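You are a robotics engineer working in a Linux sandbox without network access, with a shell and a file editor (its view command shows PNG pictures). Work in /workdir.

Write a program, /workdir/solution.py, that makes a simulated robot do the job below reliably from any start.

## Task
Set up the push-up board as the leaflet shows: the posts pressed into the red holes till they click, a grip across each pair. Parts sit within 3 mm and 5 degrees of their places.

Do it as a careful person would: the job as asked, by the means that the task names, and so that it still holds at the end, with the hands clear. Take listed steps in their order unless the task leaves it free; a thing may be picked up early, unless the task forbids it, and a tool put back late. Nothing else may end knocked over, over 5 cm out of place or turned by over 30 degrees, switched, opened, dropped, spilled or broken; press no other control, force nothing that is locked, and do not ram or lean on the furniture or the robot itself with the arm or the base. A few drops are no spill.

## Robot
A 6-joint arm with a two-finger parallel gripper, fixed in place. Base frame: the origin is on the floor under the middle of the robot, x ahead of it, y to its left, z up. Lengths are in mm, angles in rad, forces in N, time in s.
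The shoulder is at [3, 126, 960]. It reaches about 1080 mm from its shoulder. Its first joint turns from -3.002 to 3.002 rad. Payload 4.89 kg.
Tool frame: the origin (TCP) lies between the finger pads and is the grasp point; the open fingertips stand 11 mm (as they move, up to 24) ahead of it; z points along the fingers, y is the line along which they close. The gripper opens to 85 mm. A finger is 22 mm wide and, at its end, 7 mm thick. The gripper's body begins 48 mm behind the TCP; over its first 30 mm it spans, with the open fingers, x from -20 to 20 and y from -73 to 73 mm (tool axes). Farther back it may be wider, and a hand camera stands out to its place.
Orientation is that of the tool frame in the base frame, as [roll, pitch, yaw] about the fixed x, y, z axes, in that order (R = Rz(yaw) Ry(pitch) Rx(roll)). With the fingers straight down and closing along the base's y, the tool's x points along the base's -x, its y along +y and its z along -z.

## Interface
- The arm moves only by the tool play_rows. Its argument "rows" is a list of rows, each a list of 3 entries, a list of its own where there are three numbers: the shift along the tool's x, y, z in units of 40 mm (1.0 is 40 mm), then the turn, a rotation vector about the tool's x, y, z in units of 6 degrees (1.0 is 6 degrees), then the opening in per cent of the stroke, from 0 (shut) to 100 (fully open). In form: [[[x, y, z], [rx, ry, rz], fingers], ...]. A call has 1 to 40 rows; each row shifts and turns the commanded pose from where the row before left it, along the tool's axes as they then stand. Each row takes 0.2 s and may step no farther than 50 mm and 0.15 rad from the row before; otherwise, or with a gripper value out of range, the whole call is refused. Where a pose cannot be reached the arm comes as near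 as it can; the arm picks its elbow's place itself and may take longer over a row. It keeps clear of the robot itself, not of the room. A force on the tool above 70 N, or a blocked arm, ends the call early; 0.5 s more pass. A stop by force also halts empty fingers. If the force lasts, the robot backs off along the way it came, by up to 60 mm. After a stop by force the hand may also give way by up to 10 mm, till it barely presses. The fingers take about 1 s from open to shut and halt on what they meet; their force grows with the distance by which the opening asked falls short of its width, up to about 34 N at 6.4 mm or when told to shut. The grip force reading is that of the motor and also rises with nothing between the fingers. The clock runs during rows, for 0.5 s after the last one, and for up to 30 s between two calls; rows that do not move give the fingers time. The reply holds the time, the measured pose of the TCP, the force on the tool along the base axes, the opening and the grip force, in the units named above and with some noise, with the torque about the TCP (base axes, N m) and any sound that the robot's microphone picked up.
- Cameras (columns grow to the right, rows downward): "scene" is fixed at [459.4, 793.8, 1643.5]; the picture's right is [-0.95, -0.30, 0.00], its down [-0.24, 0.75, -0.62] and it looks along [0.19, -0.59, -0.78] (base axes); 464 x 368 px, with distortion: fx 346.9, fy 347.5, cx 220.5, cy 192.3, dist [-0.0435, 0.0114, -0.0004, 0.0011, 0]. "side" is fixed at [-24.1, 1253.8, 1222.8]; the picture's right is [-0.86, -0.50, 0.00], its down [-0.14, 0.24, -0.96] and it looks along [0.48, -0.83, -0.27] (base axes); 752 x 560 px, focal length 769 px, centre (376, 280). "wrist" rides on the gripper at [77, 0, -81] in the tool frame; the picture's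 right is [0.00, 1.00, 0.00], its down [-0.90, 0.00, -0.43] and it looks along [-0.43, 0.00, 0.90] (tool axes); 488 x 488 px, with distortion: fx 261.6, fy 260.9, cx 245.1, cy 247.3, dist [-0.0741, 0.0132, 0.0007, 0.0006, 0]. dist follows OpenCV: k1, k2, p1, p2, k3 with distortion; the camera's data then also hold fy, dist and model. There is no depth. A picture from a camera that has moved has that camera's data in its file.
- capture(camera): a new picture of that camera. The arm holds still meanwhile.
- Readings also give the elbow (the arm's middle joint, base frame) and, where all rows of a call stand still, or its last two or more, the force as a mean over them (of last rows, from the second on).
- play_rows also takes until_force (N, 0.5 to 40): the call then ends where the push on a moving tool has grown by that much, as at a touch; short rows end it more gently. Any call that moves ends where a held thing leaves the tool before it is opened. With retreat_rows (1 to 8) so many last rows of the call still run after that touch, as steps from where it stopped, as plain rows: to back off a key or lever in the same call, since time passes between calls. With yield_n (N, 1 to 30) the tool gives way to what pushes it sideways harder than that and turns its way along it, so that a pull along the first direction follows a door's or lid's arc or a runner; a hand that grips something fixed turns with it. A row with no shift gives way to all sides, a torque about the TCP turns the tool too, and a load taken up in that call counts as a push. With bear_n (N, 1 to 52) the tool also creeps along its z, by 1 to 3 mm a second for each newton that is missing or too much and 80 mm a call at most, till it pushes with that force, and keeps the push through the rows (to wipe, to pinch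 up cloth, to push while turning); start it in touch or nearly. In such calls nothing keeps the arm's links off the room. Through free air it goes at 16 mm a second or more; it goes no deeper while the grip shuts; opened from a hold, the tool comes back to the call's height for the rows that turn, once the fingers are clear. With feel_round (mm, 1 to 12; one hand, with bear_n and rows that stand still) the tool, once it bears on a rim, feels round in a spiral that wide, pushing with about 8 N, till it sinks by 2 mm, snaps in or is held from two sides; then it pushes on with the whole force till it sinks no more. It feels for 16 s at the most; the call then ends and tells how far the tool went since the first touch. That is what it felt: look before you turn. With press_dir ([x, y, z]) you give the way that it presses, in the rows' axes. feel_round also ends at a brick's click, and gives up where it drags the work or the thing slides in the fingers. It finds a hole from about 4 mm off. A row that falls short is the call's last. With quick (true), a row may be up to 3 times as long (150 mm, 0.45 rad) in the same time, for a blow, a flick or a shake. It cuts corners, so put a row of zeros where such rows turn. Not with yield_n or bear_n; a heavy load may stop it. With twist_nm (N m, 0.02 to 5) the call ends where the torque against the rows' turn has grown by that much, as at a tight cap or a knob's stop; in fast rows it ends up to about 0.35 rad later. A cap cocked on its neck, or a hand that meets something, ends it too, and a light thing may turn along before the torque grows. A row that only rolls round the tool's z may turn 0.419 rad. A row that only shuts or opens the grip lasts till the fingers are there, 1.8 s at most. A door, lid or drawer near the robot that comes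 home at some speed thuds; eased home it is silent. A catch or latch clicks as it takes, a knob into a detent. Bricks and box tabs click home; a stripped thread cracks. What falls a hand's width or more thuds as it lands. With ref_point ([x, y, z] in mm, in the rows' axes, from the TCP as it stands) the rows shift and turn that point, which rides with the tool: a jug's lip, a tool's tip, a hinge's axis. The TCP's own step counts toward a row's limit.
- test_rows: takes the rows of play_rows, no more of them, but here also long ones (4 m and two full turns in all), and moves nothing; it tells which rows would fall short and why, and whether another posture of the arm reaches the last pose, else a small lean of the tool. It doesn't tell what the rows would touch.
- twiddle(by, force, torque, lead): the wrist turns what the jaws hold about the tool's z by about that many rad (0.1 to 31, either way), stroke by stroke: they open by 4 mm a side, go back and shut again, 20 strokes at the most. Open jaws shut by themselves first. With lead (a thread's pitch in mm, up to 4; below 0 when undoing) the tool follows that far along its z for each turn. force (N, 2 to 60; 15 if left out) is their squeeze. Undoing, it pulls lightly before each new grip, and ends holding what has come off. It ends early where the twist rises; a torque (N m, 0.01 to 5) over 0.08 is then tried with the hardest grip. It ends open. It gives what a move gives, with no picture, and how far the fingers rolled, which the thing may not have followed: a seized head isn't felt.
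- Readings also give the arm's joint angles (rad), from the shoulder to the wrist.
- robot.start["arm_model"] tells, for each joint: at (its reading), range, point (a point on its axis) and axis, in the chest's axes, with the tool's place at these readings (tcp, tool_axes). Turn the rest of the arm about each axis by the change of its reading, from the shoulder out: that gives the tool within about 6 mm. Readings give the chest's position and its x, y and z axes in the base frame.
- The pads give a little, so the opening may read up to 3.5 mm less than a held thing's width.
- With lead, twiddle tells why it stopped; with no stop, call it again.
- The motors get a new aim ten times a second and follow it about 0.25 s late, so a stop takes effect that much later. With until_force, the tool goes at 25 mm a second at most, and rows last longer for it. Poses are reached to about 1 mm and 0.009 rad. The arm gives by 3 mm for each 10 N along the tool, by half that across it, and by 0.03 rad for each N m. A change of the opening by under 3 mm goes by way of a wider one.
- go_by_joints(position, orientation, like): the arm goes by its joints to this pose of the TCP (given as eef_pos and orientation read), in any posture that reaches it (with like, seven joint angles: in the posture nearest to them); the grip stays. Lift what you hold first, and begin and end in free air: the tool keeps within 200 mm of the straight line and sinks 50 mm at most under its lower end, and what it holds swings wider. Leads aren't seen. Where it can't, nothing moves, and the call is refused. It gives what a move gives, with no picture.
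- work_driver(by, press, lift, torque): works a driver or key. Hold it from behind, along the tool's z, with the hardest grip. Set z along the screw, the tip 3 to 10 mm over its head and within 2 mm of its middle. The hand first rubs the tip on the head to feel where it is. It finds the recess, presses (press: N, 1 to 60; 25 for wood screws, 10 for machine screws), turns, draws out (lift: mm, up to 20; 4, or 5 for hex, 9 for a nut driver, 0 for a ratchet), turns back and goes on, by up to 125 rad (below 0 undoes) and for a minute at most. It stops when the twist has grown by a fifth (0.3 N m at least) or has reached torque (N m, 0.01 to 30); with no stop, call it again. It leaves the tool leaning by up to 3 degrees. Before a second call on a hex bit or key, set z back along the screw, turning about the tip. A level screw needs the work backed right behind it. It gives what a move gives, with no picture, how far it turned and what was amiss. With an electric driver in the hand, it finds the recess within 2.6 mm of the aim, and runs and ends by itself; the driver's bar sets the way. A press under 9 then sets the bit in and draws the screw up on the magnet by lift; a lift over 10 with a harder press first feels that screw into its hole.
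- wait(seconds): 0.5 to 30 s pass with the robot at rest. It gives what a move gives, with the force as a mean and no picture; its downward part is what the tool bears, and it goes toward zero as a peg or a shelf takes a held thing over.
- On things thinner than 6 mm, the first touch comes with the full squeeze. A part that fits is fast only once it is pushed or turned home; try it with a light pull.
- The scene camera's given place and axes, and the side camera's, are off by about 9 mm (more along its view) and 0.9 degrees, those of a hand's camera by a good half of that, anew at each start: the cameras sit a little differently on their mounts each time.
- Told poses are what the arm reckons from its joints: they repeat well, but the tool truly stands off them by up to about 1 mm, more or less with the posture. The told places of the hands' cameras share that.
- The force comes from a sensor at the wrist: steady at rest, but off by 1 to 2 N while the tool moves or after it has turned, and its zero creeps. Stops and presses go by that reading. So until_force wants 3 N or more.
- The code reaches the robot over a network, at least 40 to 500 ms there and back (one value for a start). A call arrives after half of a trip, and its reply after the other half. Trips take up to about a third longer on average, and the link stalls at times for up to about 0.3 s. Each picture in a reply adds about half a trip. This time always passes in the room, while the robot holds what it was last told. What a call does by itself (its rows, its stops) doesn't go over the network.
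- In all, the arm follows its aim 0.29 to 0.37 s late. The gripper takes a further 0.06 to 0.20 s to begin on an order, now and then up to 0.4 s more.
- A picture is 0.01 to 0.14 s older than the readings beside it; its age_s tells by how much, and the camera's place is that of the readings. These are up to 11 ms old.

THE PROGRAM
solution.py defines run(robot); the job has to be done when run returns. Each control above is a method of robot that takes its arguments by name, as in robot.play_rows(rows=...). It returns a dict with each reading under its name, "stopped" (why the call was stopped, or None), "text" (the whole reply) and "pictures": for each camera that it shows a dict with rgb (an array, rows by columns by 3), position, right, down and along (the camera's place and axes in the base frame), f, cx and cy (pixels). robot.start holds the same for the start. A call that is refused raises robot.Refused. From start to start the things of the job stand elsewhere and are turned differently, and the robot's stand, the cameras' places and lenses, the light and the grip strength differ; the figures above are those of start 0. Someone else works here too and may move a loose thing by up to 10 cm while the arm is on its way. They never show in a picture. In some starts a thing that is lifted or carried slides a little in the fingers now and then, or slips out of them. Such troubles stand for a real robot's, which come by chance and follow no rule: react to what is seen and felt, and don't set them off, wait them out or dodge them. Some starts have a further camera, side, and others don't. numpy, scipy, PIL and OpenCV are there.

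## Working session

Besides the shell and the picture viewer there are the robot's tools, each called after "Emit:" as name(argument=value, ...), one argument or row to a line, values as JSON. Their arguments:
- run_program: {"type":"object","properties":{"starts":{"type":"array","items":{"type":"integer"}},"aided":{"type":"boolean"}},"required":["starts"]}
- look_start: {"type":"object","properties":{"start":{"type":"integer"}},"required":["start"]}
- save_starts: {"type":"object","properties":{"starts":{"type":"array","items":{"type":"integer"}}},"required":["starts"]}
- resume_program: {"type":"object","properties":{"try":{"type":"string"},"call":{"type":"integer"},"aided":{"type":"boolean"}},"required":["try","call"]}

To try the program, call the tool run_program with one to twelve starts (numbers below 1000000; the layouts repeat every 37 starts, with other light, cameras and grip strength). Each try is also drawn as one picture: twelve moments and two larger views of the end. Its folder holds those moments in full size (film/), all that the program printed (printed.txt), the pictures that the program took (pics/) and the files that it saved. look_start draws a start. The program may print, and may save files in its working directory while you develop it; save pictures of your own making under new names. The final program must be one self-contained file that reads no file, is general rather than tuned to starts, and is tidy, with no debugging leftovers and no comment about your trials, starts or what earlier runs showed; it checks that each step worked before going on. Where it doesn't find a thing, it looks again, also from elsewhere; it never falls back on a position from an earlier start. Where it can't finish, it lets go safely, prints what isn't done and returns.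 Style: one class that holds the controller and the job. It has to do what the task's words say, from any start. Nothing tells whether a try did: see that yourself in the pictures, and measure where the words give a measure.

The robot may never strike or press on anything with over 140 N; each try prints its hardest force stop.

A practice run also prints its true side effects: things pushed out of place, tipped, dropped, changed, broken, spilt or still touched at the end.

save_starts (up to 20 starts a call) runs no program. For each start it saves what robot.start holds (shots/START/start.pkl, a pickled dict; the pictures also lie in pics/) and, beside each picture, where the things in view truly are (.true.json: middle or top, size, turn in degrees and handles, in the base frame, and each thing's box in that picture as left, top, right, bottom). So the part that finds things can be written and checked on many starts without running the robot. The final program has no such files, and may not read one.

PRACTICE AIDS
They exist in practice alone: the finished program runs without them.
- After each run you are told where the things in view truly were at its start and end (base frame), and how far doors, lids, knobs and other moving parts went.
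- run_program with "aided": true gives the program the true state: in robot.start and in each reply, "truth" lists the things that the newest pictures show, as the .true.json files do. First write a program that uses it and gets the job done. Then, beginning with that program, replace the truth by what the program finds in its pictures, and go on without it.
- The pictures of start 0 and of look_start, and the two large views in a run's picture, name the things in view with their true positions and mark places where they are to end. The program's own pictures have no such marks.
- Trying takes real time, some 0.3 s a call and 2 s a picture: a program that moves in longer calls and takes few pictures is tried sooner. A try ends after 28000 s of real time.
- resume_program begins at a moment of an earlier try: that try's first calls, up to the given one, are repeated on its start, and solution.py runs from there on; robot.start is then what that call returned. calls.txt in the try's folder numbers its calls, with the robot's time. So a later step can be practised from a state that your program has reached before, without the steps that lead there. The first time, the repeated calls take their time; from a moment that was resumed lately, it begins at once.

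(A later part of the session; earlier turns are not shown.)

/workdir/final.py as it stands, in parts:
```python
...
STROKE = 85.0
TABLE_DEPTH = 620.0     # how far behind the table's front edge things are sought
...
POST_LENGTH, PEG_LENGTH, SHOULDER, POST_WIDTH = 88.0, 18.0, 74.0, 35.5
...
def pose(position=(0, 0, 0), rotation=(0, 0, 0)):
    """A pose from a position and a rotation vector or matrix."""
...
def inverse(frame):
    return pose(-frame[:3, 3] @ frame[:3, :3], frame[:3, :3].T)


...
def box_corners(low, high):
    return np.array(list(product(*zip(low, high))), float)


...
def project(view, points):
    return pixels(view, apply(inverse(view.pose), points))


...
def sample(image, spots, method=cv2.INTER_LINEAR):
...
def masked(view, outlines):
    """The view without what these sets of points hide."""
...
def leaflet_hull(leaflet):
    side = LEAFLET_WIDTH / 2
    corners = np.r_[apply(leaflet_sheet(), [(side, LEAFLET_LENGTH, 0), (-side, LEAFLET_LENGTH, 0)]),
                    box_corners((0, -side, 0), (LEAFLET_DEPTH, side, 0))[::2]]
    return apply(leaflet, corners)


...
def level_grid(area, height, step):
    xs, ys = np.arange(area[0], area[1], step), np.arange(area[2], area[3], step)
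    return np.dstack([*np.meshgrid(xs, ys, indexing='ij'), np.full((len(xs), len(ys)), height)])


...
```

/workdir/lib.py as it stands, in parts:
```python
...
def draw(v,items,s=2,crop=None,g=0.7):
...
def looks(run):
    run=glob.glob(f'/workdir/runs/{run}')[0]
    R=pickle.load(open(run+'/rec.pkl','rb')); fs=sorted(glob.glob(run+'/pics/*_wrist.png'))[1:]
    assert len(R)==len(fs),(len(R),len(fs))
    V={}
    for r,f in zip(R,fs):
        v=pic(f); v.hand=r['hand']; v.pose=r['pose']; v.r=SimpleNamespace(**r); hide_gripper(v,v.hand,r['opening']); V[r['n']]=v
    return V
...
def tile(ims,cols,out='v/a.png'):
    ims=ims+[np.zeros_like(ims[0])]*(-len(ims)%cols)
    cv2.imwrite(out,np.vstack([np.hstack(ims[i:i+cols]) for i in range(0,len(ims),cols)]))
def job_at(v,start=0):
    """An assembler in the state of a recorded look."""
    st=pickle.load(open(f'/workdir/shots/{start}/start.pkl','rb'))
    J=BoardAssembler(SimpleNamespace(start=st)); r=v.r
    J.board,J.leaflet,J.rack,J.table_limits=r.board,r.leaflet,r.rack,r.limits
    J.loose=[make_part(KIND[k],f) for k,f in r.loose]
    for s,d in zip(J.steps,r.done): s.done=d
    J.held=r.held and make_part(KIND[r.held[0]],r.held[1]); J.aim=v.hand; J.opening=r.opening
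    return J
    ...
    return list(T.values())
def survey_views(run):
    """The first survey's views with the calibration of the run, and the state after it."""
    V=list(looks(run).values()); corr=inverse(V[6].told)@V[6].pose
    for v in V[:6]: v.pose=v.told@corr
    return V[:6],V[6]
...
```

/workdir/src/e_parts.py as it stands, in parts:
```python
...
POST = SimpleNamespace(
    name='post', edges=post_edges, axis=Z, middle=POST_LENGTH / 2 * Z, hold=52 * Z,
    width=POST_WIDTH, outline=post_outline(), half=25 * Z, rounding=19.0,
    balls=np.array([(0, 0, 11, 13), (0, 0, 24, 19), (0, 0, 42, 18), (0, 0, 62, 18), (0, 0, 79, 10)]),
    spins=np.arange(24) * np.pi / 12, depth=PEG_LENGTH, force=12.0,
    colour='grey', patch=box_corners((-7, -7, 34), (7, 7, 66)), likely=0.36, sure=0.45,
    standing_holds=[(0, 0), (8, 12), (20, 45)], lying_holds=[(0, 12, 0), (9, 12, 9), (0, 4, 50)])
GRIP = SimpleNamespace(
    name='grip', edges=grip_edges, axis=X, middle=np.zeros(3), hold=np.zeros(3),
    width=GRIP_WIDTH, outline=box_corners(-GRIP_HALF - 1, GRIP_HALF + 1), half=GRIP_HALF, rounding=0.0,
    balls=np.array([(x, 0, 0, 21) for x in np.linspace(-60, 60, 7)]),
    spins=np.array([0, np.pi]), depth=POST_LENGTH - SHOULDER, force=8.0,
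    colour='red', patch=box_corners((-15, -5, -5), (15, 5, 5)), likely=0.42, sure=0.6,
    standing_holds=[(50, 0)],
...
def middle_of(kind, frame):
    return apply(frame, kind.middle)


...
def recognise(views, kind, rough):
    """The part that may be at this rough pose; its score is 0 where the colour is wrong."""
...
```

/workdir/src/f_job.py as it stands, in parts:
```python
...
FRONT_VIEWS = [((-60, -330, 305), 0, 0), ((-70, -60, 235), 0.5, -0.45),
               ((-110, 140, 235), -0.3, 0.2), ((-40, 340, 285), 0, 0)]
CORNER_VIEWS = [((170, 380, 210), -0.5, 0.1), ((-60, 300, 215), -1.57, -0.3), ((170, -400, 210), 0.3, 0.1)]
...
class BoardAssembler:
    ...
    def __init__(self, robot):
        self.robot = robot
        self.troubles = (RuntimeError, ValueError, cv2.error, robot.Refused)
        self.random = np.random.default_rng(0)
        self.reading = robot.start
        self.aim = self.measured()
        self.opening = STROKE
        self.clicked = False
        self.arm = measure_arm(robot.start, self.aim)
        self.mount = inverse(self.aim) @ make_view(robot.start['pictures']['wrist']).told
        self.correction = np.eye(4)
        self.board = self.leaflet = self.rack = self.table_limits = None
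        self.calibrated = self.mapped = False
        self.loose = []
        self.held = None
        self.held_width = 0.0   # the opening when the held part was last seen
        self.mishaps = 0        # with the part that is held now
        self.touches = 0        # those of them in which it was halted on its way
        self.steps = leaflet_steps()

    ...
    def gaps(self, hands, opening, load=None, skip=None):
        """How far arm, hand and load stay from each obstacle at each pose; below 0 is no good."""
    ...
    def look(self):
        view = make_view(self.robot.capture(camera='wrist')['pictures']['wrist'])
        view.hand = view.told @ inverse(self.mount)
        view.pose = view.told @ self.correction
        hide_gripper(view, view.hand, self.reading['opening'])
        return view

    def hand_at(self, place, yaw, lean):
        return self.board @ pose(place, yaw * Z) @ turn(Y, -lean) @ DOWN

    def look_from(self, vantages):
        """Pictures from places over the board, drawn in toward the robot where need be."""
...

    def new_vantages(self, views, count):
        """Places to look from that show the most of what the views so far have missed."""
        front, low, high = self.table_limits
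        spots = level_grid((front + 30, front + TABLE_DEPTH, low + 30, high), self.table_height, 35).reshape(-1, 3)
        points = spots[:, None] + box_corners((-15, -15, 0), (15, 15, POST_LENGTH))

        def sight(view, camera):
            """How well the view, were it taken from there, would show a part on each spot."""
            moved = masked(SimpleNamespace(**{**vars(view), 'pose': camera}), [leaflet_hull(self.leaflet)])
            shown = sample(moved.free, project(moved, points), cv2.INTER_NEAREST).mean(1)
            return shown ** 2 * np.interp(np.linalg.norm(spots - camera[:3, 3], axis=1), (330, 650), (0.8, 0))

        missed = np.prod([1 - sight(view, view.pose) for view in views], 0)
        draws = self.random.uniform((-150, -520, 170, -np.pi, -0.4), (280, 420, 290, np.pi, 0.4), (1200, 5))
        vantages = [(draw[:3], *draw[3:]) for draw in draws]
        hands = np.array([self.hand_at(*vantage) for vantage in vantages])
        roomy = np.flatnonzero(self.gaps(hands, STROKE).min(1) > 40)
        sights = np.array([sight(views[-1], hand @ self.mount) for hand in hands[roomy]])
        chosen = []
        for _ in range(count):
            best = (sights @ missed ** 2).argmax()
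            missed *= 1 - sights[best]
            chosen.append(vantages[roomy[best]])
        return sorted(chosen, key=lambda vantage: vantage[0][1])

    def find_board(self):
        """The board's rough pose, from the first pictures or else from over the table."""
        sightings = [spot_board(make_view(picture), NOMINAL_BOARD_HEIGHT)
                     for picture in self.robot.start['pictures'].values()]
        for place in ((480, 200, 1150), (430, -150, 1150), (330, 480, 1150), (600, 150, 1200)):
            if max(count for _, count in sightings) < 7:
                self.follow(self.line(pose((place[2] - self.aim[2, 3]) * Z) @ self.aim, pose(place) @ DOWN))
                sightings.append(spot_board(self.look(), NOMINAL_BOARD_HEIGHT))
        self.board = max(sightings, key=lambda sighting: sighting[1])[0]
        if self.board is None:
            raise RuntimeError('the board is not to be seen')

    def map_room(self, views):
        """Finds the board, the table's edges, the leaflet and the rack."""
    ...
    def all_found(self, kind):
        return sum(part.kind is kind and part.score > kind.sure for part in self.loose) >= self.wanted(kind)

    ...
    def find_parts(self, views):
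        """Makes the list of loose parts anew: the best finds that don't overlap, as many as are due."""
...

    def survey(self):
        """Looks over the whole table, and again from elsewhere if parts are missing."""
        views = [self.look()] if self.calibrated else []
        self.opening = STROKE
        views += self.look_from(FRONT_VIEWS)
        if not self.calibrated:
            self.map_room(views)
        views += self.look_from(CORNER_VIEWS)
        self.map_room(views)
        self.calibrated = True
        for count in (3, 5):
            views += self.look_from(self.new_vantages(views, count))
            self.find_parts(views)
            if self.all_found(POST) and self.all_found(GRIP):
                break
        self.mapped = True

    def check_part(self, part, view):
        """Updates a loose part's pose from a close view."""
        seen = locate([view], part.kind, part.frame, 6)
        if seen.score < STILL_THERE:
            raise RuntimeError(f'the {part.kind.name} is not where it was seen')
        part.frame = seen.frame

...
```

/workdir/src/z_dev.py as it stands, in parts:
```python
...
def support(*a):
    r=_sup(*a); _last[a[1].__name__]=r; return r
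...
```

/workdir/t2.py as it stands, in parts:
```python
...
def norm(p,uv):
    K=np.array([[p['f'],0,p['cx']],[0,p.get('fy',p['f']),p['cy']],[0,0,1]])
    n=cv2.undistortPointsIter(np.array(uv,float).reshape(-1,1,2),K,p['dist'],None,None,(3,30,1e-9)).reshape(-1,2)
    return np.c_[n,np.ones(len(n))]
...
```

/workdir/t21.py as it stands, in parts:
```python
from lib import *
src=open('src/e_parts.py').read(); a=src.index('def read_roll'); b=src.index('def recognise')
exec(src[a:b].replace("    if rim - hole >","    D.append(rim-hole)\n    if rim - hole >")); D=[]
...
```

View /workdir/v/a.png

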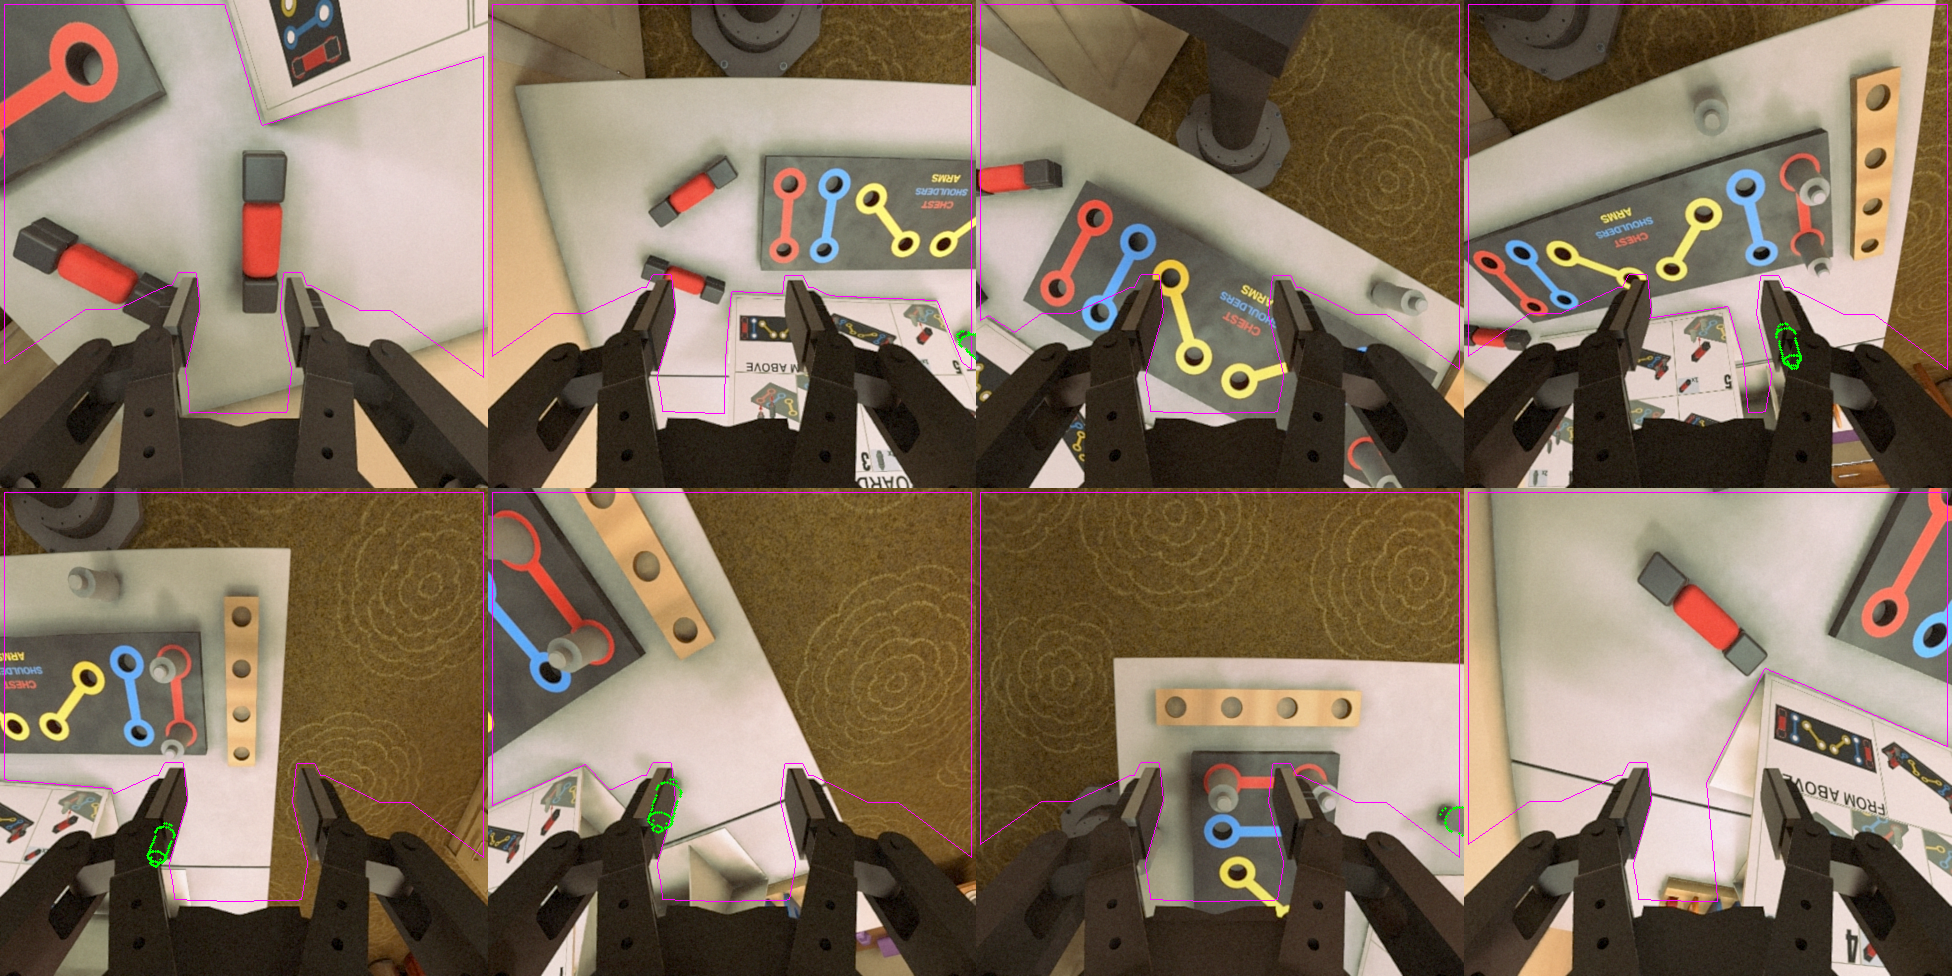

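```bash
cd /workdir && sed -i 's/SimpleNamespace(start=st)/SimpleNamespace(start=st,Refused=KeyError)/' lib.py && python3 t29.py
```

```text
017_start114 0.5 [([23.0, -486.0, 226.0], np.float64(0.9), np.float64(-0.1)), ([276.0, -399.0, 231.0], np.float64(0.8), np.float64(-0.3)), ([226.0, 146.0, 226.0], np.float64(2.3), np.float64(-0.2))]
017_start119 0.6 [([23.0, -486.0, 226.0], np.float64(0.9), np.float64(-0.1)), ([209.0, -388.0, 264.0], np.float64(3.1), np.float64(-0.2)), ([176.0, -52.0, 234.0], np.float64(1.8), np.float64(-0.1))]
017_start124 0.5 [([23.0, -486.0, 226.0], np.float64(0.9), np.float64(-0.1)), ([209.0, -388.0, 264.0], np.float64(3.1), np.float64(-0.2)), ([244.0, 208.0, 262.0], np.float64(-2.6), np.float64(-0.3))]
017_start144 0.5 [([263.0, -430.0, 179.0], np.float64(-3.0), np.float64(0.1)), ([276.0, -290.0, 200.0], np.float64(1.7), np.float64(0.2)), ([200.0, 58.0, 253.0], np.float64(2.8), np.float64(0.1))]
017_start113 0.5 [([-29.0, -504.0, 185.0], np.float64(-0.3), np.float64(0.3)), ([209.0, -388.0, 264.0], np.float64(3.1), np.float64(-0.2)), ([234.0, -89.0, 262.0], np.float64(2.6), np.float64(-0.1))]
017_start115 0.5 [([23.0, -486.0, 226.0], np.float64(0.9), np.float64(-0.1)), ([209.0, -388.0, 264.0], np.float64(3.1), np.float64(-0.2)), ([144.0, -186.0, 265.0], np.float64(-3.1), np.float64(-0.3))]
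```

View /workdir/v/a.png

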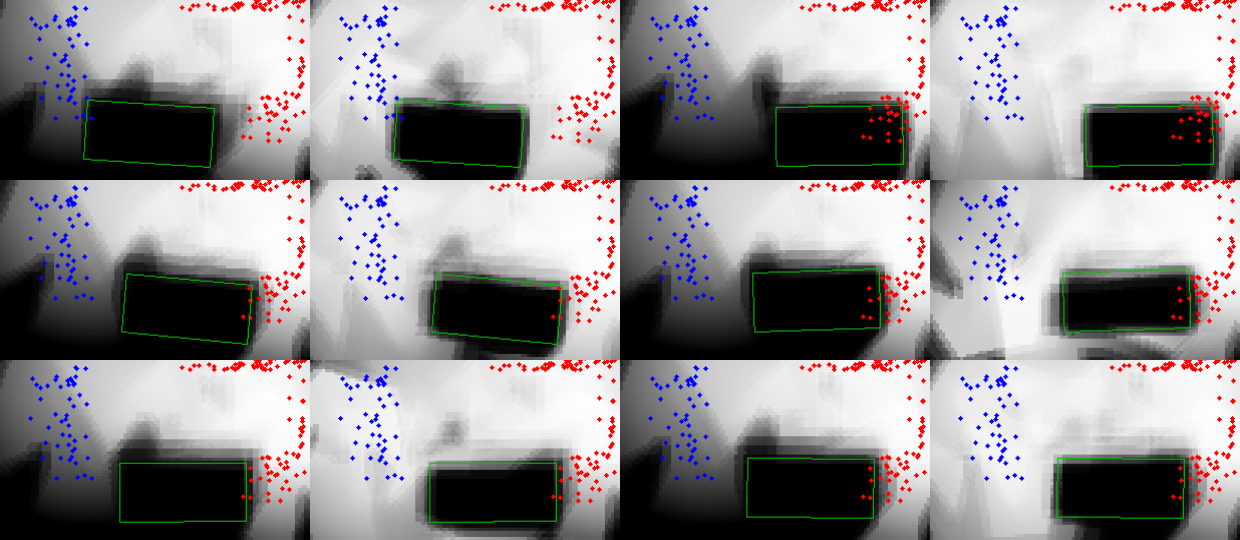

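```bash
cd /workdir && for s in 119 124 144; do grep 'find_parts' runs/017_start$s/dev.txt | sed 's/ax\[[^]]*\]//g' | cut -c1-330; done; ex(){ awk -v a="#$2 " -v b="#$3 " 'index($0,a){p=1} p{print} index($0,b){exit}' runs/$1/dev.txt | sed 's/the force on the tool changed.*/FORCE/' | cut -c1-170; }; ex 017_start135 82 100
```

```text
find_parts [33.4s] grip [ 605.4 -184.5  757.9]  s0.81 | grip [ 548.4 -271.5  757.1]  s0.75 | post [838.8 510.4 783.9]  s0.61 | post [516.7 488.  788.8]  s0.49 | post [488.5 372.2 783.1]  s0.48 | post [454.7 442.2 784.1]  s0.44
find_parts [73.3s] grip [ 548.4 -271.5  757.3]  s0.79 | grip [ 605.3 -184.6  757.7]  s0.78 | post [838.6 510.3 784.3]  s0.64 | post [488.4 372.2 783.6]  s0.50 | post [516.8 488.  789.2]  s0.50 | post [454.7 442.1 784. ]  s0.42
find_parts [34.5s] grip [ 800.8 -276.4  756.7]  s0.82 | grip [ 571.9 -287.8  757. ]  s0.81 | post [910.7 374.3 784. ]  s0.67 | post [533.4 247.8 783.3]  s0.63 | post [623.5 479.4 782.9]  s0.61 | post [533.2 368.9 782.9]  s0.40
find_parts [80.4s] grip [ 800.8 -276.5  757. ]  s0.83 | grip [ 572.  -287.7  757.2]  s0.80 | post [911.2 374.  783.2]  s0.69 | post [533.4 247.9 783.4]  s0.65 | post [623.5 479.2 783.3]  s0.60 | post [533.3 369.  783.4]  s0.45
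find_parts [35.1s] grip [ 797.1 -237.3  756.5]  s0.85 | grip [ 662.  -139.5  756. ]  s0.81 | post [787.5 490.4 782.5]  s0.68 | post [643.5 579.1 782.3]  s0.57 | post [428.2 418.1 782.4]  s0.46 | post [432.7 496.2 782.2]  s0.41
find_parts [89.2s] grip [ 797.3 -237.4  756.1]  s0.83 | grip [ 661.9 -139.4  755.8]  s0.78 | post [787.4 490.3 782.5]  s0.66 | post [643.3 579.2 782.7]  s0.58 | post [428.3 418.3 782.1]  s0.49 | post [432.6 496.4 782.5]  s0.41
  #82 t215.0 n4 {'until_force': 6} [633.3, -91.5, 837.9] F[0.2, -0.1, -0.6] w36.4 g43.8
  #83 capture 
check_held [0.2s] post [-0.9 -0.5  7.8] ax[ 0.03  0.01 -1.  ] s0.48
check_board [0.0s] d[ 0.5 -0.4 -0.2] [  0.78 115.  ]
line_up [0.6s] home [635.3 -91.9 797.8]
  #84 t216.7 n2  [635.1, -91.9, 819.9] F[-0.2, -0.3, -0.5] w36.4 g43.2
  #85 t218.3 n8 {'until_force': 12.0} [635.3, -92.0, 814.1] F[0.4, 0.1, -0.2] w36.4 g43.7 stopped in row 5: FORCE
  #86 capture 
check_held [0.2s] post [-0.8  0.4  8.5] ax[-0.03 -0.01 -1.  ] s0.47
  #87 t219.9 n2  [635.3, -92.0, 814.1] F[0.6, 0.2, -0.5] w36.4 g44.2
  #88 t221.1 n2  [635.5, -92.1, 817.0] F[0.3, 0.1, -0.7] w36.4 g43.9
  #89 t222.0 n1  [635.4, -92.3, 814.2] F[0.6, 0.7, 0.9] w36.4 g44.1
is_fast [0.0s] False
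  #90 t223.8 n5 {'until_force': 6} [635.3, -92.1, 826.9] F[-0.2, -0.4, -0.8] w36.4 g43.9
!! far right post: the post did not go home 
  #91 t224.8 n1  [635.2, -92.1, 826.7] F[-0.1, -0.7, -0.6] w36.4 g43.7
  #92 t226.2 n3  [635.1, -92.0, 841.3] F[-0.2, 0.0, -0.9] w36.4 g43.7
  #93 capture 
check_held [0.1s] post [-0.9  0.3  8.4] ax[-0.03  0.   -1.  ] s0.47
route [0.0s] [634. -92. 839.]
  #94 t227.6 n1 {'until_force': 6} [635.0, -92.1, 837.9] F[-0.2, 0.0, 0.0] w36.4 g43.2
  #95 t228.6 n1 {'until_force': 6} [633.7, -92.3, 838.9] F[0.6, -0.2, 0.4] w36.4 g43.5
  #96 capture 
check_held [1.1s] post [-0.9  0.3  8.4] ax[-0.03 -0.   -1.  ] s0.42
check_board [0.0s] d[ 0.7 -0.5  0. ] [  0.78 112.  ]
line_up [1.1s] home [634.8 -92.6 798.6]
  #97 t231.2 n2  [635.0, -92.0, 821.8] F[0.8, -0.3, 0.4] w36.4 g44.0
  #98 t233.7 n8 {'until_force': 12.0} [634.8, -93.0, 797.1] F[-1.0, -0.1, 1.8] w36.4 g43.9 heard: snap stopped in row 8: FORCE
  #99 t235.2 n2  [634.8, -93.0, 797.1] F[-0.8, -0.2, 0.3] w44.1 g0.1
  #100 t237.0 n5  [633.4, -91.9, 865.6] F[-0.5, 0.1, -0.6] w44.1 g0.1
```

```bash
cd /workdir && python3 - <<'E'
def sub(a,b,f='src/f_job.py'):
    s=open(f).read(); assert s.count(a)==1,(f,a,s.count(a)); open(f,'w').write(s.replace(a,b))
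sub('''    def new_vantages(self, views, count):
        """Places to look from that show the most of what the views so far have missed."""''','''    def new_vantages(self, views, hints, count=4):
        """Places to look from that show the most of what the views have missed, most of all near the hints."""''')
sub('''        missed = np.prod([1 - sight(view, view.pose) for view in views], 0)
''','''        missed = np.prod([1 - sight(view, view.pose) for view in views], 0)
        worth = 0.1 + np.exp(-(np.linalg.norm((spots[:, None] - hints)[..., :2], axis=2).min(1) / 140) ** 2)
''')
sub("best = (sights @ missed ** 2).argmax()","best = (sights @ (worth * missed ** 2)).argmax()")
sub('''        for count in (3, 5):
            views += self.look_from(self.new_vantages(views, count))
            self.find_parts(views)
            if self.all_found(POST) and self.all_found(GRIP):
                break
        self.mapped = True
''','''        self.find_parts(views)
        for _ in range(2):
            if not (self.all_found(POST) and self.all_found(GRIP)):
                hints += [part.frame[:3, 3] for part in self.loose]
                views += self.look_from(self.new_vantages(views, hints))
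                self.find_parts(views)
        self.mapped = True
''')
sub('''        self.opening = STROKE
        views += self.look_from(FRONT''','''        hints = [self.aim[:3, 3]] + [part.frame[:3, 3] for part in self.loose]
        self.opening = STROKE
        views += self.look_from(FRONT''')
E
cat > t30.py <<'E'
from lib import *
import sys
POST.likely=0.15; GRIP.likely=0.15
for run in sys.argv[1:]:
    V,v=survey_views(run); n=int(run.split('start')[1])%37
    J=job_at(v,n); J.loose=[]; J.rack=None
    J.wanted=lambda k: 6 if k is POST else 3
    J.find_parts(V)
    print(run,[(p.kind.name[0],round(float(p.score),2)) for p in J.loose], [(middle_of(p.kind,p.frame)-J.board[:3,3]).round().tolist() for p in J.loose if p.score<0.45],flush=True)
E
export OMP_NUM_THREADS=1; (python3 t30.py 017_start{114,119,124,144,113,115} > v/a.txt &  python3 t30.py 017_start{118,120,123,135,146,147} > v/b.txt; wait); cat v/a.txt v/b.txt
```

```text
017_start114 [('g', 0.81), ('g', 0.79), ('p', 0.62), ('p', 0.55), ('p', 0.54), ('p', 0.44), ('p', 0.31), ('p', 0.26)] [[-149.0, 370.0, 19.0], [2.0, 266.0, 1.0], [-43.0, 133.0, -8.0]]
017_start119 [('g', 0.81), ('g', 0.75), ('p', 0.55), ('p', 0.44), ('p', 0.4), ('p', 0.38), ('p', 0.32), ('p', 0.3)] [[-115.0, 338.0, 24.0], [-143.0, 222.0, 19.0], [-177.0, 292.0, 19.0], [-83.0, -305.0, 23.0], [17.0, -300.0, 22.0]]
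017_start124 [('g', 0.81), ('g', 0.81), ('g', 0.28), ('p', 0.61), ('p', 0.5), ('p', 0.49), ('p', 0.34), ('p', 0.31), ('p', 0.26)] [[-3.0, -248.0, -7.0], [-147.0, 269.0, 19.0], [97.0, -324.0, 44.0], [-1.0, 266.0, 3.0]]
017_start144 [('g', 0.82), ('g', 0.79), ('p', 0.61), ('p', 0.53), ('p', 0.43), ('p', 0.39), ('p', 0.36), ('p', 0.3)] [[-151.0, 219.0, 19.0], [109.0, 136.0, 32.0], [-147.0, 297.0, 19.0], [110.0, 62.0, 4.0]]
017_start113 [('g', 0.85), ('g', 0.2), ('p', 0.64), ('p', 0.63), ('p', 0.61), ('p', 0.54), ('p', 0.3), ('p', 0.24)] [[197.0, -467.0, -8.0], [2.0, 267.0, 1.0], [42.0, 300.0, 3.0]]
017_start115 [('g', 0.79), ('g', 0.78), ('p', 0.75), ('p', 0.64), ('p', 0.61), ('p', 0.51), ('p', 0.29), ('p', 0.28)] [[104.0, -58.0, 16.0], [-0.0, 266.0, 3.0]]
017_start118 [('g', 0.81), ('g', 0.79), ('p', 0.58), ('p', 0.53), ('p', 0.45), ('p', 0.42), ('p', 0.27), ('p', 0.26)] [[-148.0, 244.0, 19.0], [-102.0, 384.0, 21.0], [1.0, 265.0, -7.0], [110.0, -82.0, 5.0]]
017_start120 [('g', 0.86), ('g', 0.83), ('p', 0.57), ('p', 0.53), ('p', 0.44), ('p', 0.42), ('p', 0.33), ('p', 0.28)] [[-151.0, 251.0, 18.0], [-162.0, 339.0, 20.0], [107.0, -323.0, 21.0], [113.0, -290.0, 44.0]]
017_start123 [('g', 0.77), ('g', 0.72), ('p', 0.64), ('p', 0.56), ('p', 0.54), ('p', 0.51), ('p', 0.3), ('p', 0.27)] [[1.0, 267.0, 1.0], [103.0, -87.0, 16.0]]
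017_start135 [('g', 0.83), ('g', 0.81), ('p', 0.69), ('p', 0.65), ('p', 0.58), ('p', 0.56), ('p', 0.31), ('p', 0.3)] [[103.0, -152.0, 18.0], [2.0, 267.0, 2.0]]
017_start146 [('g', 0.82), ('g', 0.78), ('p', 0.7), ('p', 0.6), ('p', 0.6), ('p', 0.56), ('p', 0.3), ('p', 0.28)] [[2.0, 267.0, 0.0], [67.0, -386.0, 23.0]]
017_start147 [('g', 0.86), ('g', 0.8), ('p', 0.72), ('p', 0.67), ('p', 0.65), ('p', 0.49), ('p', 0.31), ('p', 0.3)] [[2.0, 267.0, 0.0], [417.0, 117.0, 23.0]]
```

```bash
cd /workdir && python3 - <<'E'
s=open('lib.py').read()
i=s.index('def survey_views'); j=s.index('RUNS10')
s=s[:i]+'''def survey_views(run,n=7):
    """The first survey's views with the calibration of the run, and the state after it."""
    V=list(looks(run).values()); last=next(v for v in V if v.r.loose)
    for v in V[:n]: v.pose=v.hand@inverse(last.hand)@last.pose
    return V[:n],last
'''+s[j:]
open('lib.py','w').write(s)
E
cat > t31.py <<'E'
from lib import *
ims=[]
for run,xy in (('017_start124',(533,369)),('017_start144',(433,497)),('017_start119',(453,442))):
    V,v=survey_views(run)
    vs=[masked(w,[leaflet_hull(v.r.leaflet)]) for w in V]
    p=recognise(vs,POST,pose((*xy,740))); print(run,round(p.score,2),[np.round(support([w],post_edges,p.frame,Z),2).tolist() for w in vs])
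    row=[]
    for w in vs:
        if support([w],post_edges,p.frame,Z)[1]>20:
            c=project(w,middle_of(POST,p.frame)[None])[0]
            row.append(np.vstack([draw(w,e,3,(int(c[0])-35,int(c[1])-35,70,70)) for e in ([],[(post_edges,p.frame)])]))
    ims+= (row+[np.zeros_like(row[0])]*5)[:5]
tile(ims,5)
E
python3 t31.py
```

```text
017_start124 0.4 [[0.0, 0.0], [0.22, 14.0], [0.54, 76.0], [0.22, 74.0], [0.0, 0.0], [0.25, 78.0], [0.0, 0.0]]
017_start144 0.42 [[0.0, 0.0], [0.0, 6.0], [0.51, 78.0], [0.33, 73.0], [0.0, 0.0], [0.25, 76.0], [0.0, 0.0]]
017_start119 0.44 [[0.0, 0.0], [0.0, 0.0], [0.51, 78.0], [0.25, 74.0], [0.0, 0.0], [0.38, 78.0], [0.0, 0.0]]
```

View /workdir/v/a.png

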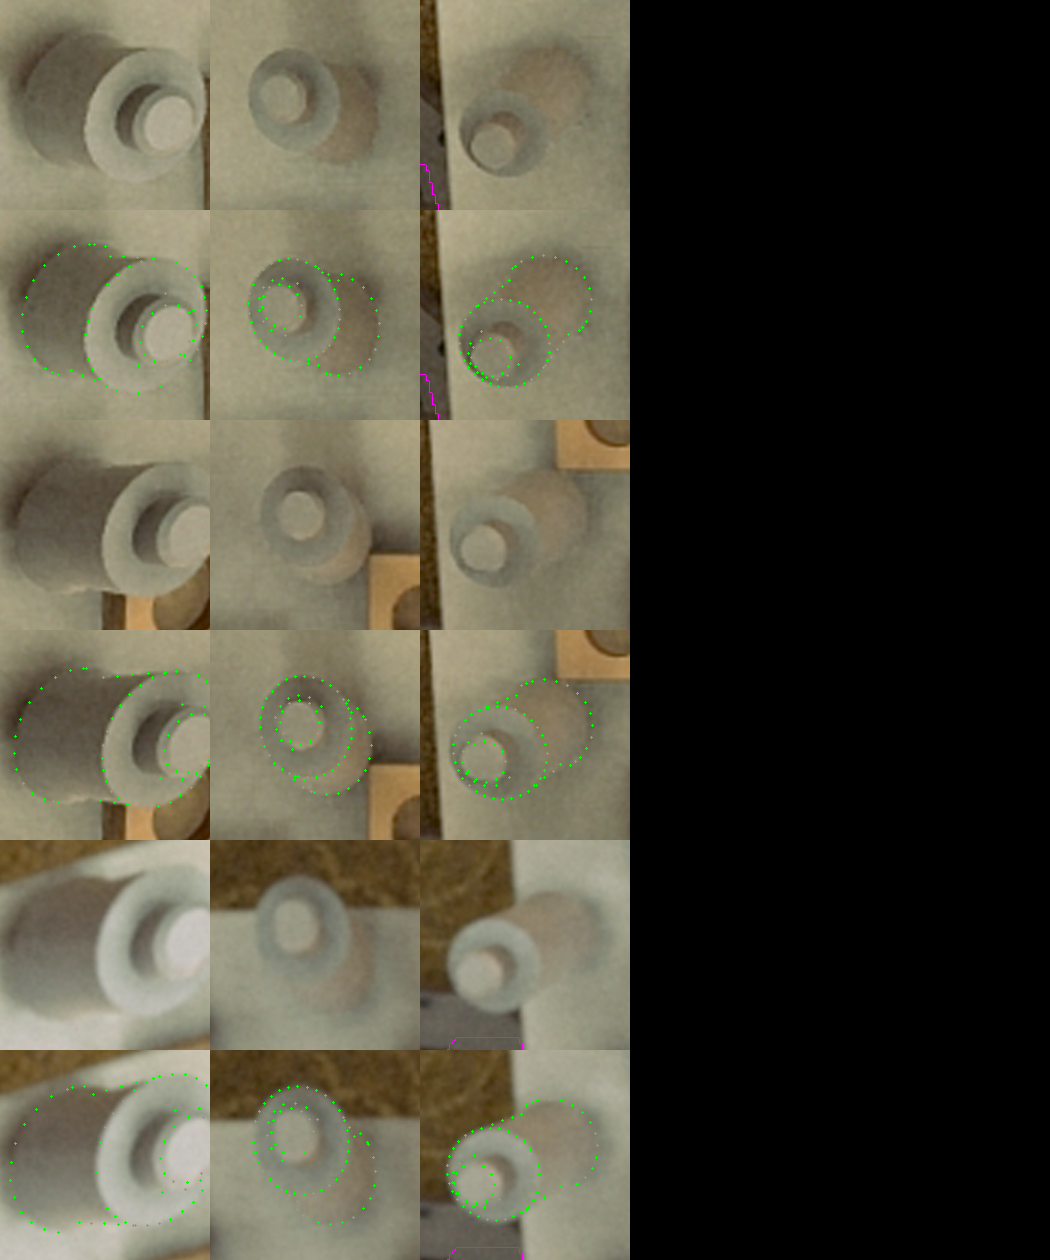

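```bash
cd /workdir && python3 - <<'E'
def sub(a,b,f='src/f_job.py'):
    s=open(f).read(); assert s.count(a)==1,(f,a,s.count(a)); open(f,'w').write(s.replace(a,b))
s=open('src/f_job.py').read()
i=s.index('    def new_vantages'); j=s.index('    def find_board')
s=s[:i]+'''    def new_vantages(self, views, hints, count=4):
        """Places to look from: for the spots near the hints, and for those that the views missed."""
        front, low, high = self.table_limits
        area = (front + 30, front + TABLE_DEPTH, low + 30, high)
        spots = level_grid(area, self.table_height, 35).reshape(-1, 3)
        points = spots[:, None] + box_corners((-15, -15, 0), (15, 15, POST_LENGTH))

        def sight(view, camera):
            """How well a part on each spot shows from there: whole, near by and from its side."""
            view = masked(SimpleNamespace(**{**vars(view), 'pose': camera}), [leaflet_hull(self.leaflet)])
            shown = sample(view.free, project(view, points), cv2.INTER_NEAREST).mean(1)
            rays = spots - camera[:3, 3]
            return (shown ** 2 * np.interp(np.linalg.norm(rays, axis=1), (300, 650), (0.7, 0))
                    * np.interp(np.linalg.norm(rays[:, :2], axis=1), (0, 160), (0.3, 1)))

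        nearest = np.linalg.norm((spots[:, None] - hints)[..., :2], axis=2).min(1)
        need = 0.3 * np.prod([1 - sight(view, view.pose) for view in views], 0) + np.exp(-nearest / 90)
        draws = self.random.uniform((-170, -520, 160, -np.pi, -0.45), (280, 420, 280, np.pi, 0.45), (1200, 5))
        vantages = [(draw[:3], *draw[3:]) for draw in draws]
        hands = np.array([self.hand_at(*vantage) for vantage in vantages])
        roomy = np.flatnonzero(self.gaps(hands, STROKE).min(1) > 40)
        sights = np.array([sight(views[-1], hand @ self.mount) for hand in hands[roomy]])
        chosen = []
        for _ in range(count):
            best = (sights @ need ** 2).argmax()
            need *= 1 - sights[best]
            chosen.append(vantages[roomy[best]])
        return sorted(chosen, key=lambda vantage: vantage[0][1])

'''+s[j:]
i=s.index('    def survey'); j=s.index('    def check_part')
s=s[:i]+'''    def survey(self):
        """Looks over the whole table, and again from elsewhere while parts are missing or in doubt."""
        views = [self.look()] if self.calibrated else []
        before = [self.aim] + [part.frame for part in self.loose]
        self.opening = STROKE
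        views += self.look_from(FRONT_VIEWS)
        if not self.calibrated:
            self.map_room(views)
        views += self.look_from(CORNER_VIEWS)
        self.map_room(views)
        self.calibrated = True
        self.find_parts(views)
        for _ in range(2):
            if not (self.all_found(POST) and self.all_found(GRIP)):
                sure = [part.frame for part in self.loose if part.score > part.kind.sure]
                hints = [frame[:3, 3] for frame in before + [part.frame for part in self.loose]
                         if all(np.linalg.norm((frame - other)[:3, 3]) > 20 for other in sure)]
                views += self.look_from(self.new_vantages(views, hints))
                self.find_parts(views)
        self.mapped = True

'''+s[j:]
open('src/f_job.py','w').write(s)
sub("likely=0.36, sure=0.45","likely=0.3, sure=0.45",'src/e_parts.py')
sub("likely=0.42, sure=0.6","likely=0.35, sure=0.6",'src/e_parts.py')
E
cat > t29.py <<'E'
from lib import *
for run,xy in (('017_start124',(533,369)),('017_start144',(433,497)),('017_start114',(808,435))):
    V,v=survey_views(run); n=int(run.split('start')[1])%37
    J=job_at(v,n); ch=J.new_vantages(V,[np.array([470,333,997.]),np.array([*xy,740.])])
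    for c in ch:
        w=SimpleNamespace(**{**vars(V[-1]),'pose':J.hand_at(*c)@J.mount}); w=masked(w,[leaflet_hull(J.leaflet)])
        pts=np.array([*xy,740.])+box_corners((-15,-15,0),(15,15,88)); r=np.array([*xy,740.])-w.pose[:3,3]
        print(run,c[0].round(),round(c[1],1),round(c[2],1),'shown',sample(w.free,project(w,pts),cv2.INTER_NEAREST).mean(),'dist',np.linalg.norm(r).round(),np.linalg.norm(r[:2]).round())
E
python3 t29.py && ./build.sh
```

```text
017_start124 [ 206. -388.  254.] 3.1 -0.2 shown 0.0 dist 862.0 777.0
017_start124 [ 121. -388.  252.] 2.0 -0.2 shown 0.0 dist 855.0 771.0
017_start124 [ 53. 231. 192.] -2.3 0.4 shown 1.0 dist 374.0 270.0
017_start124 [-51. 370. 160.] -1.9 0.4 shown 1.0 dist 328.0 238.0
017_start144 [ 121. -388.  252.] 2.0 -0.2 shown 0.0 dist 877.0 795.0
017_start144 [ 276. -290.  190.] 1.7 0.3 shown 0.0 dist 853.0 809.0
017_start144 [ 53. 231. 192.] -2.3 0.4 shown 1.0 dist 370.0 266.0
017_start144 [-149.  241.  195.] 0.1 0.2 shown 1.0 dist 305.0 112.0
017_start114 [ 199. -408.  241.] -2.4 0.3 shown 0.0 dist 622.0 531.0
017_start114 [-85.  -3. 186.] 0.8 0.4 shown 1.0 dist 567.0 509.0
017_start114 [151. 147. 242.] 2.2 0.1 shown 1.0 dist 367.0 135.0
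017_start114 [177. 157. 208.] 1.9 0.2 shown 1.0 dist 327.0 134.0
1649 solution.py
```

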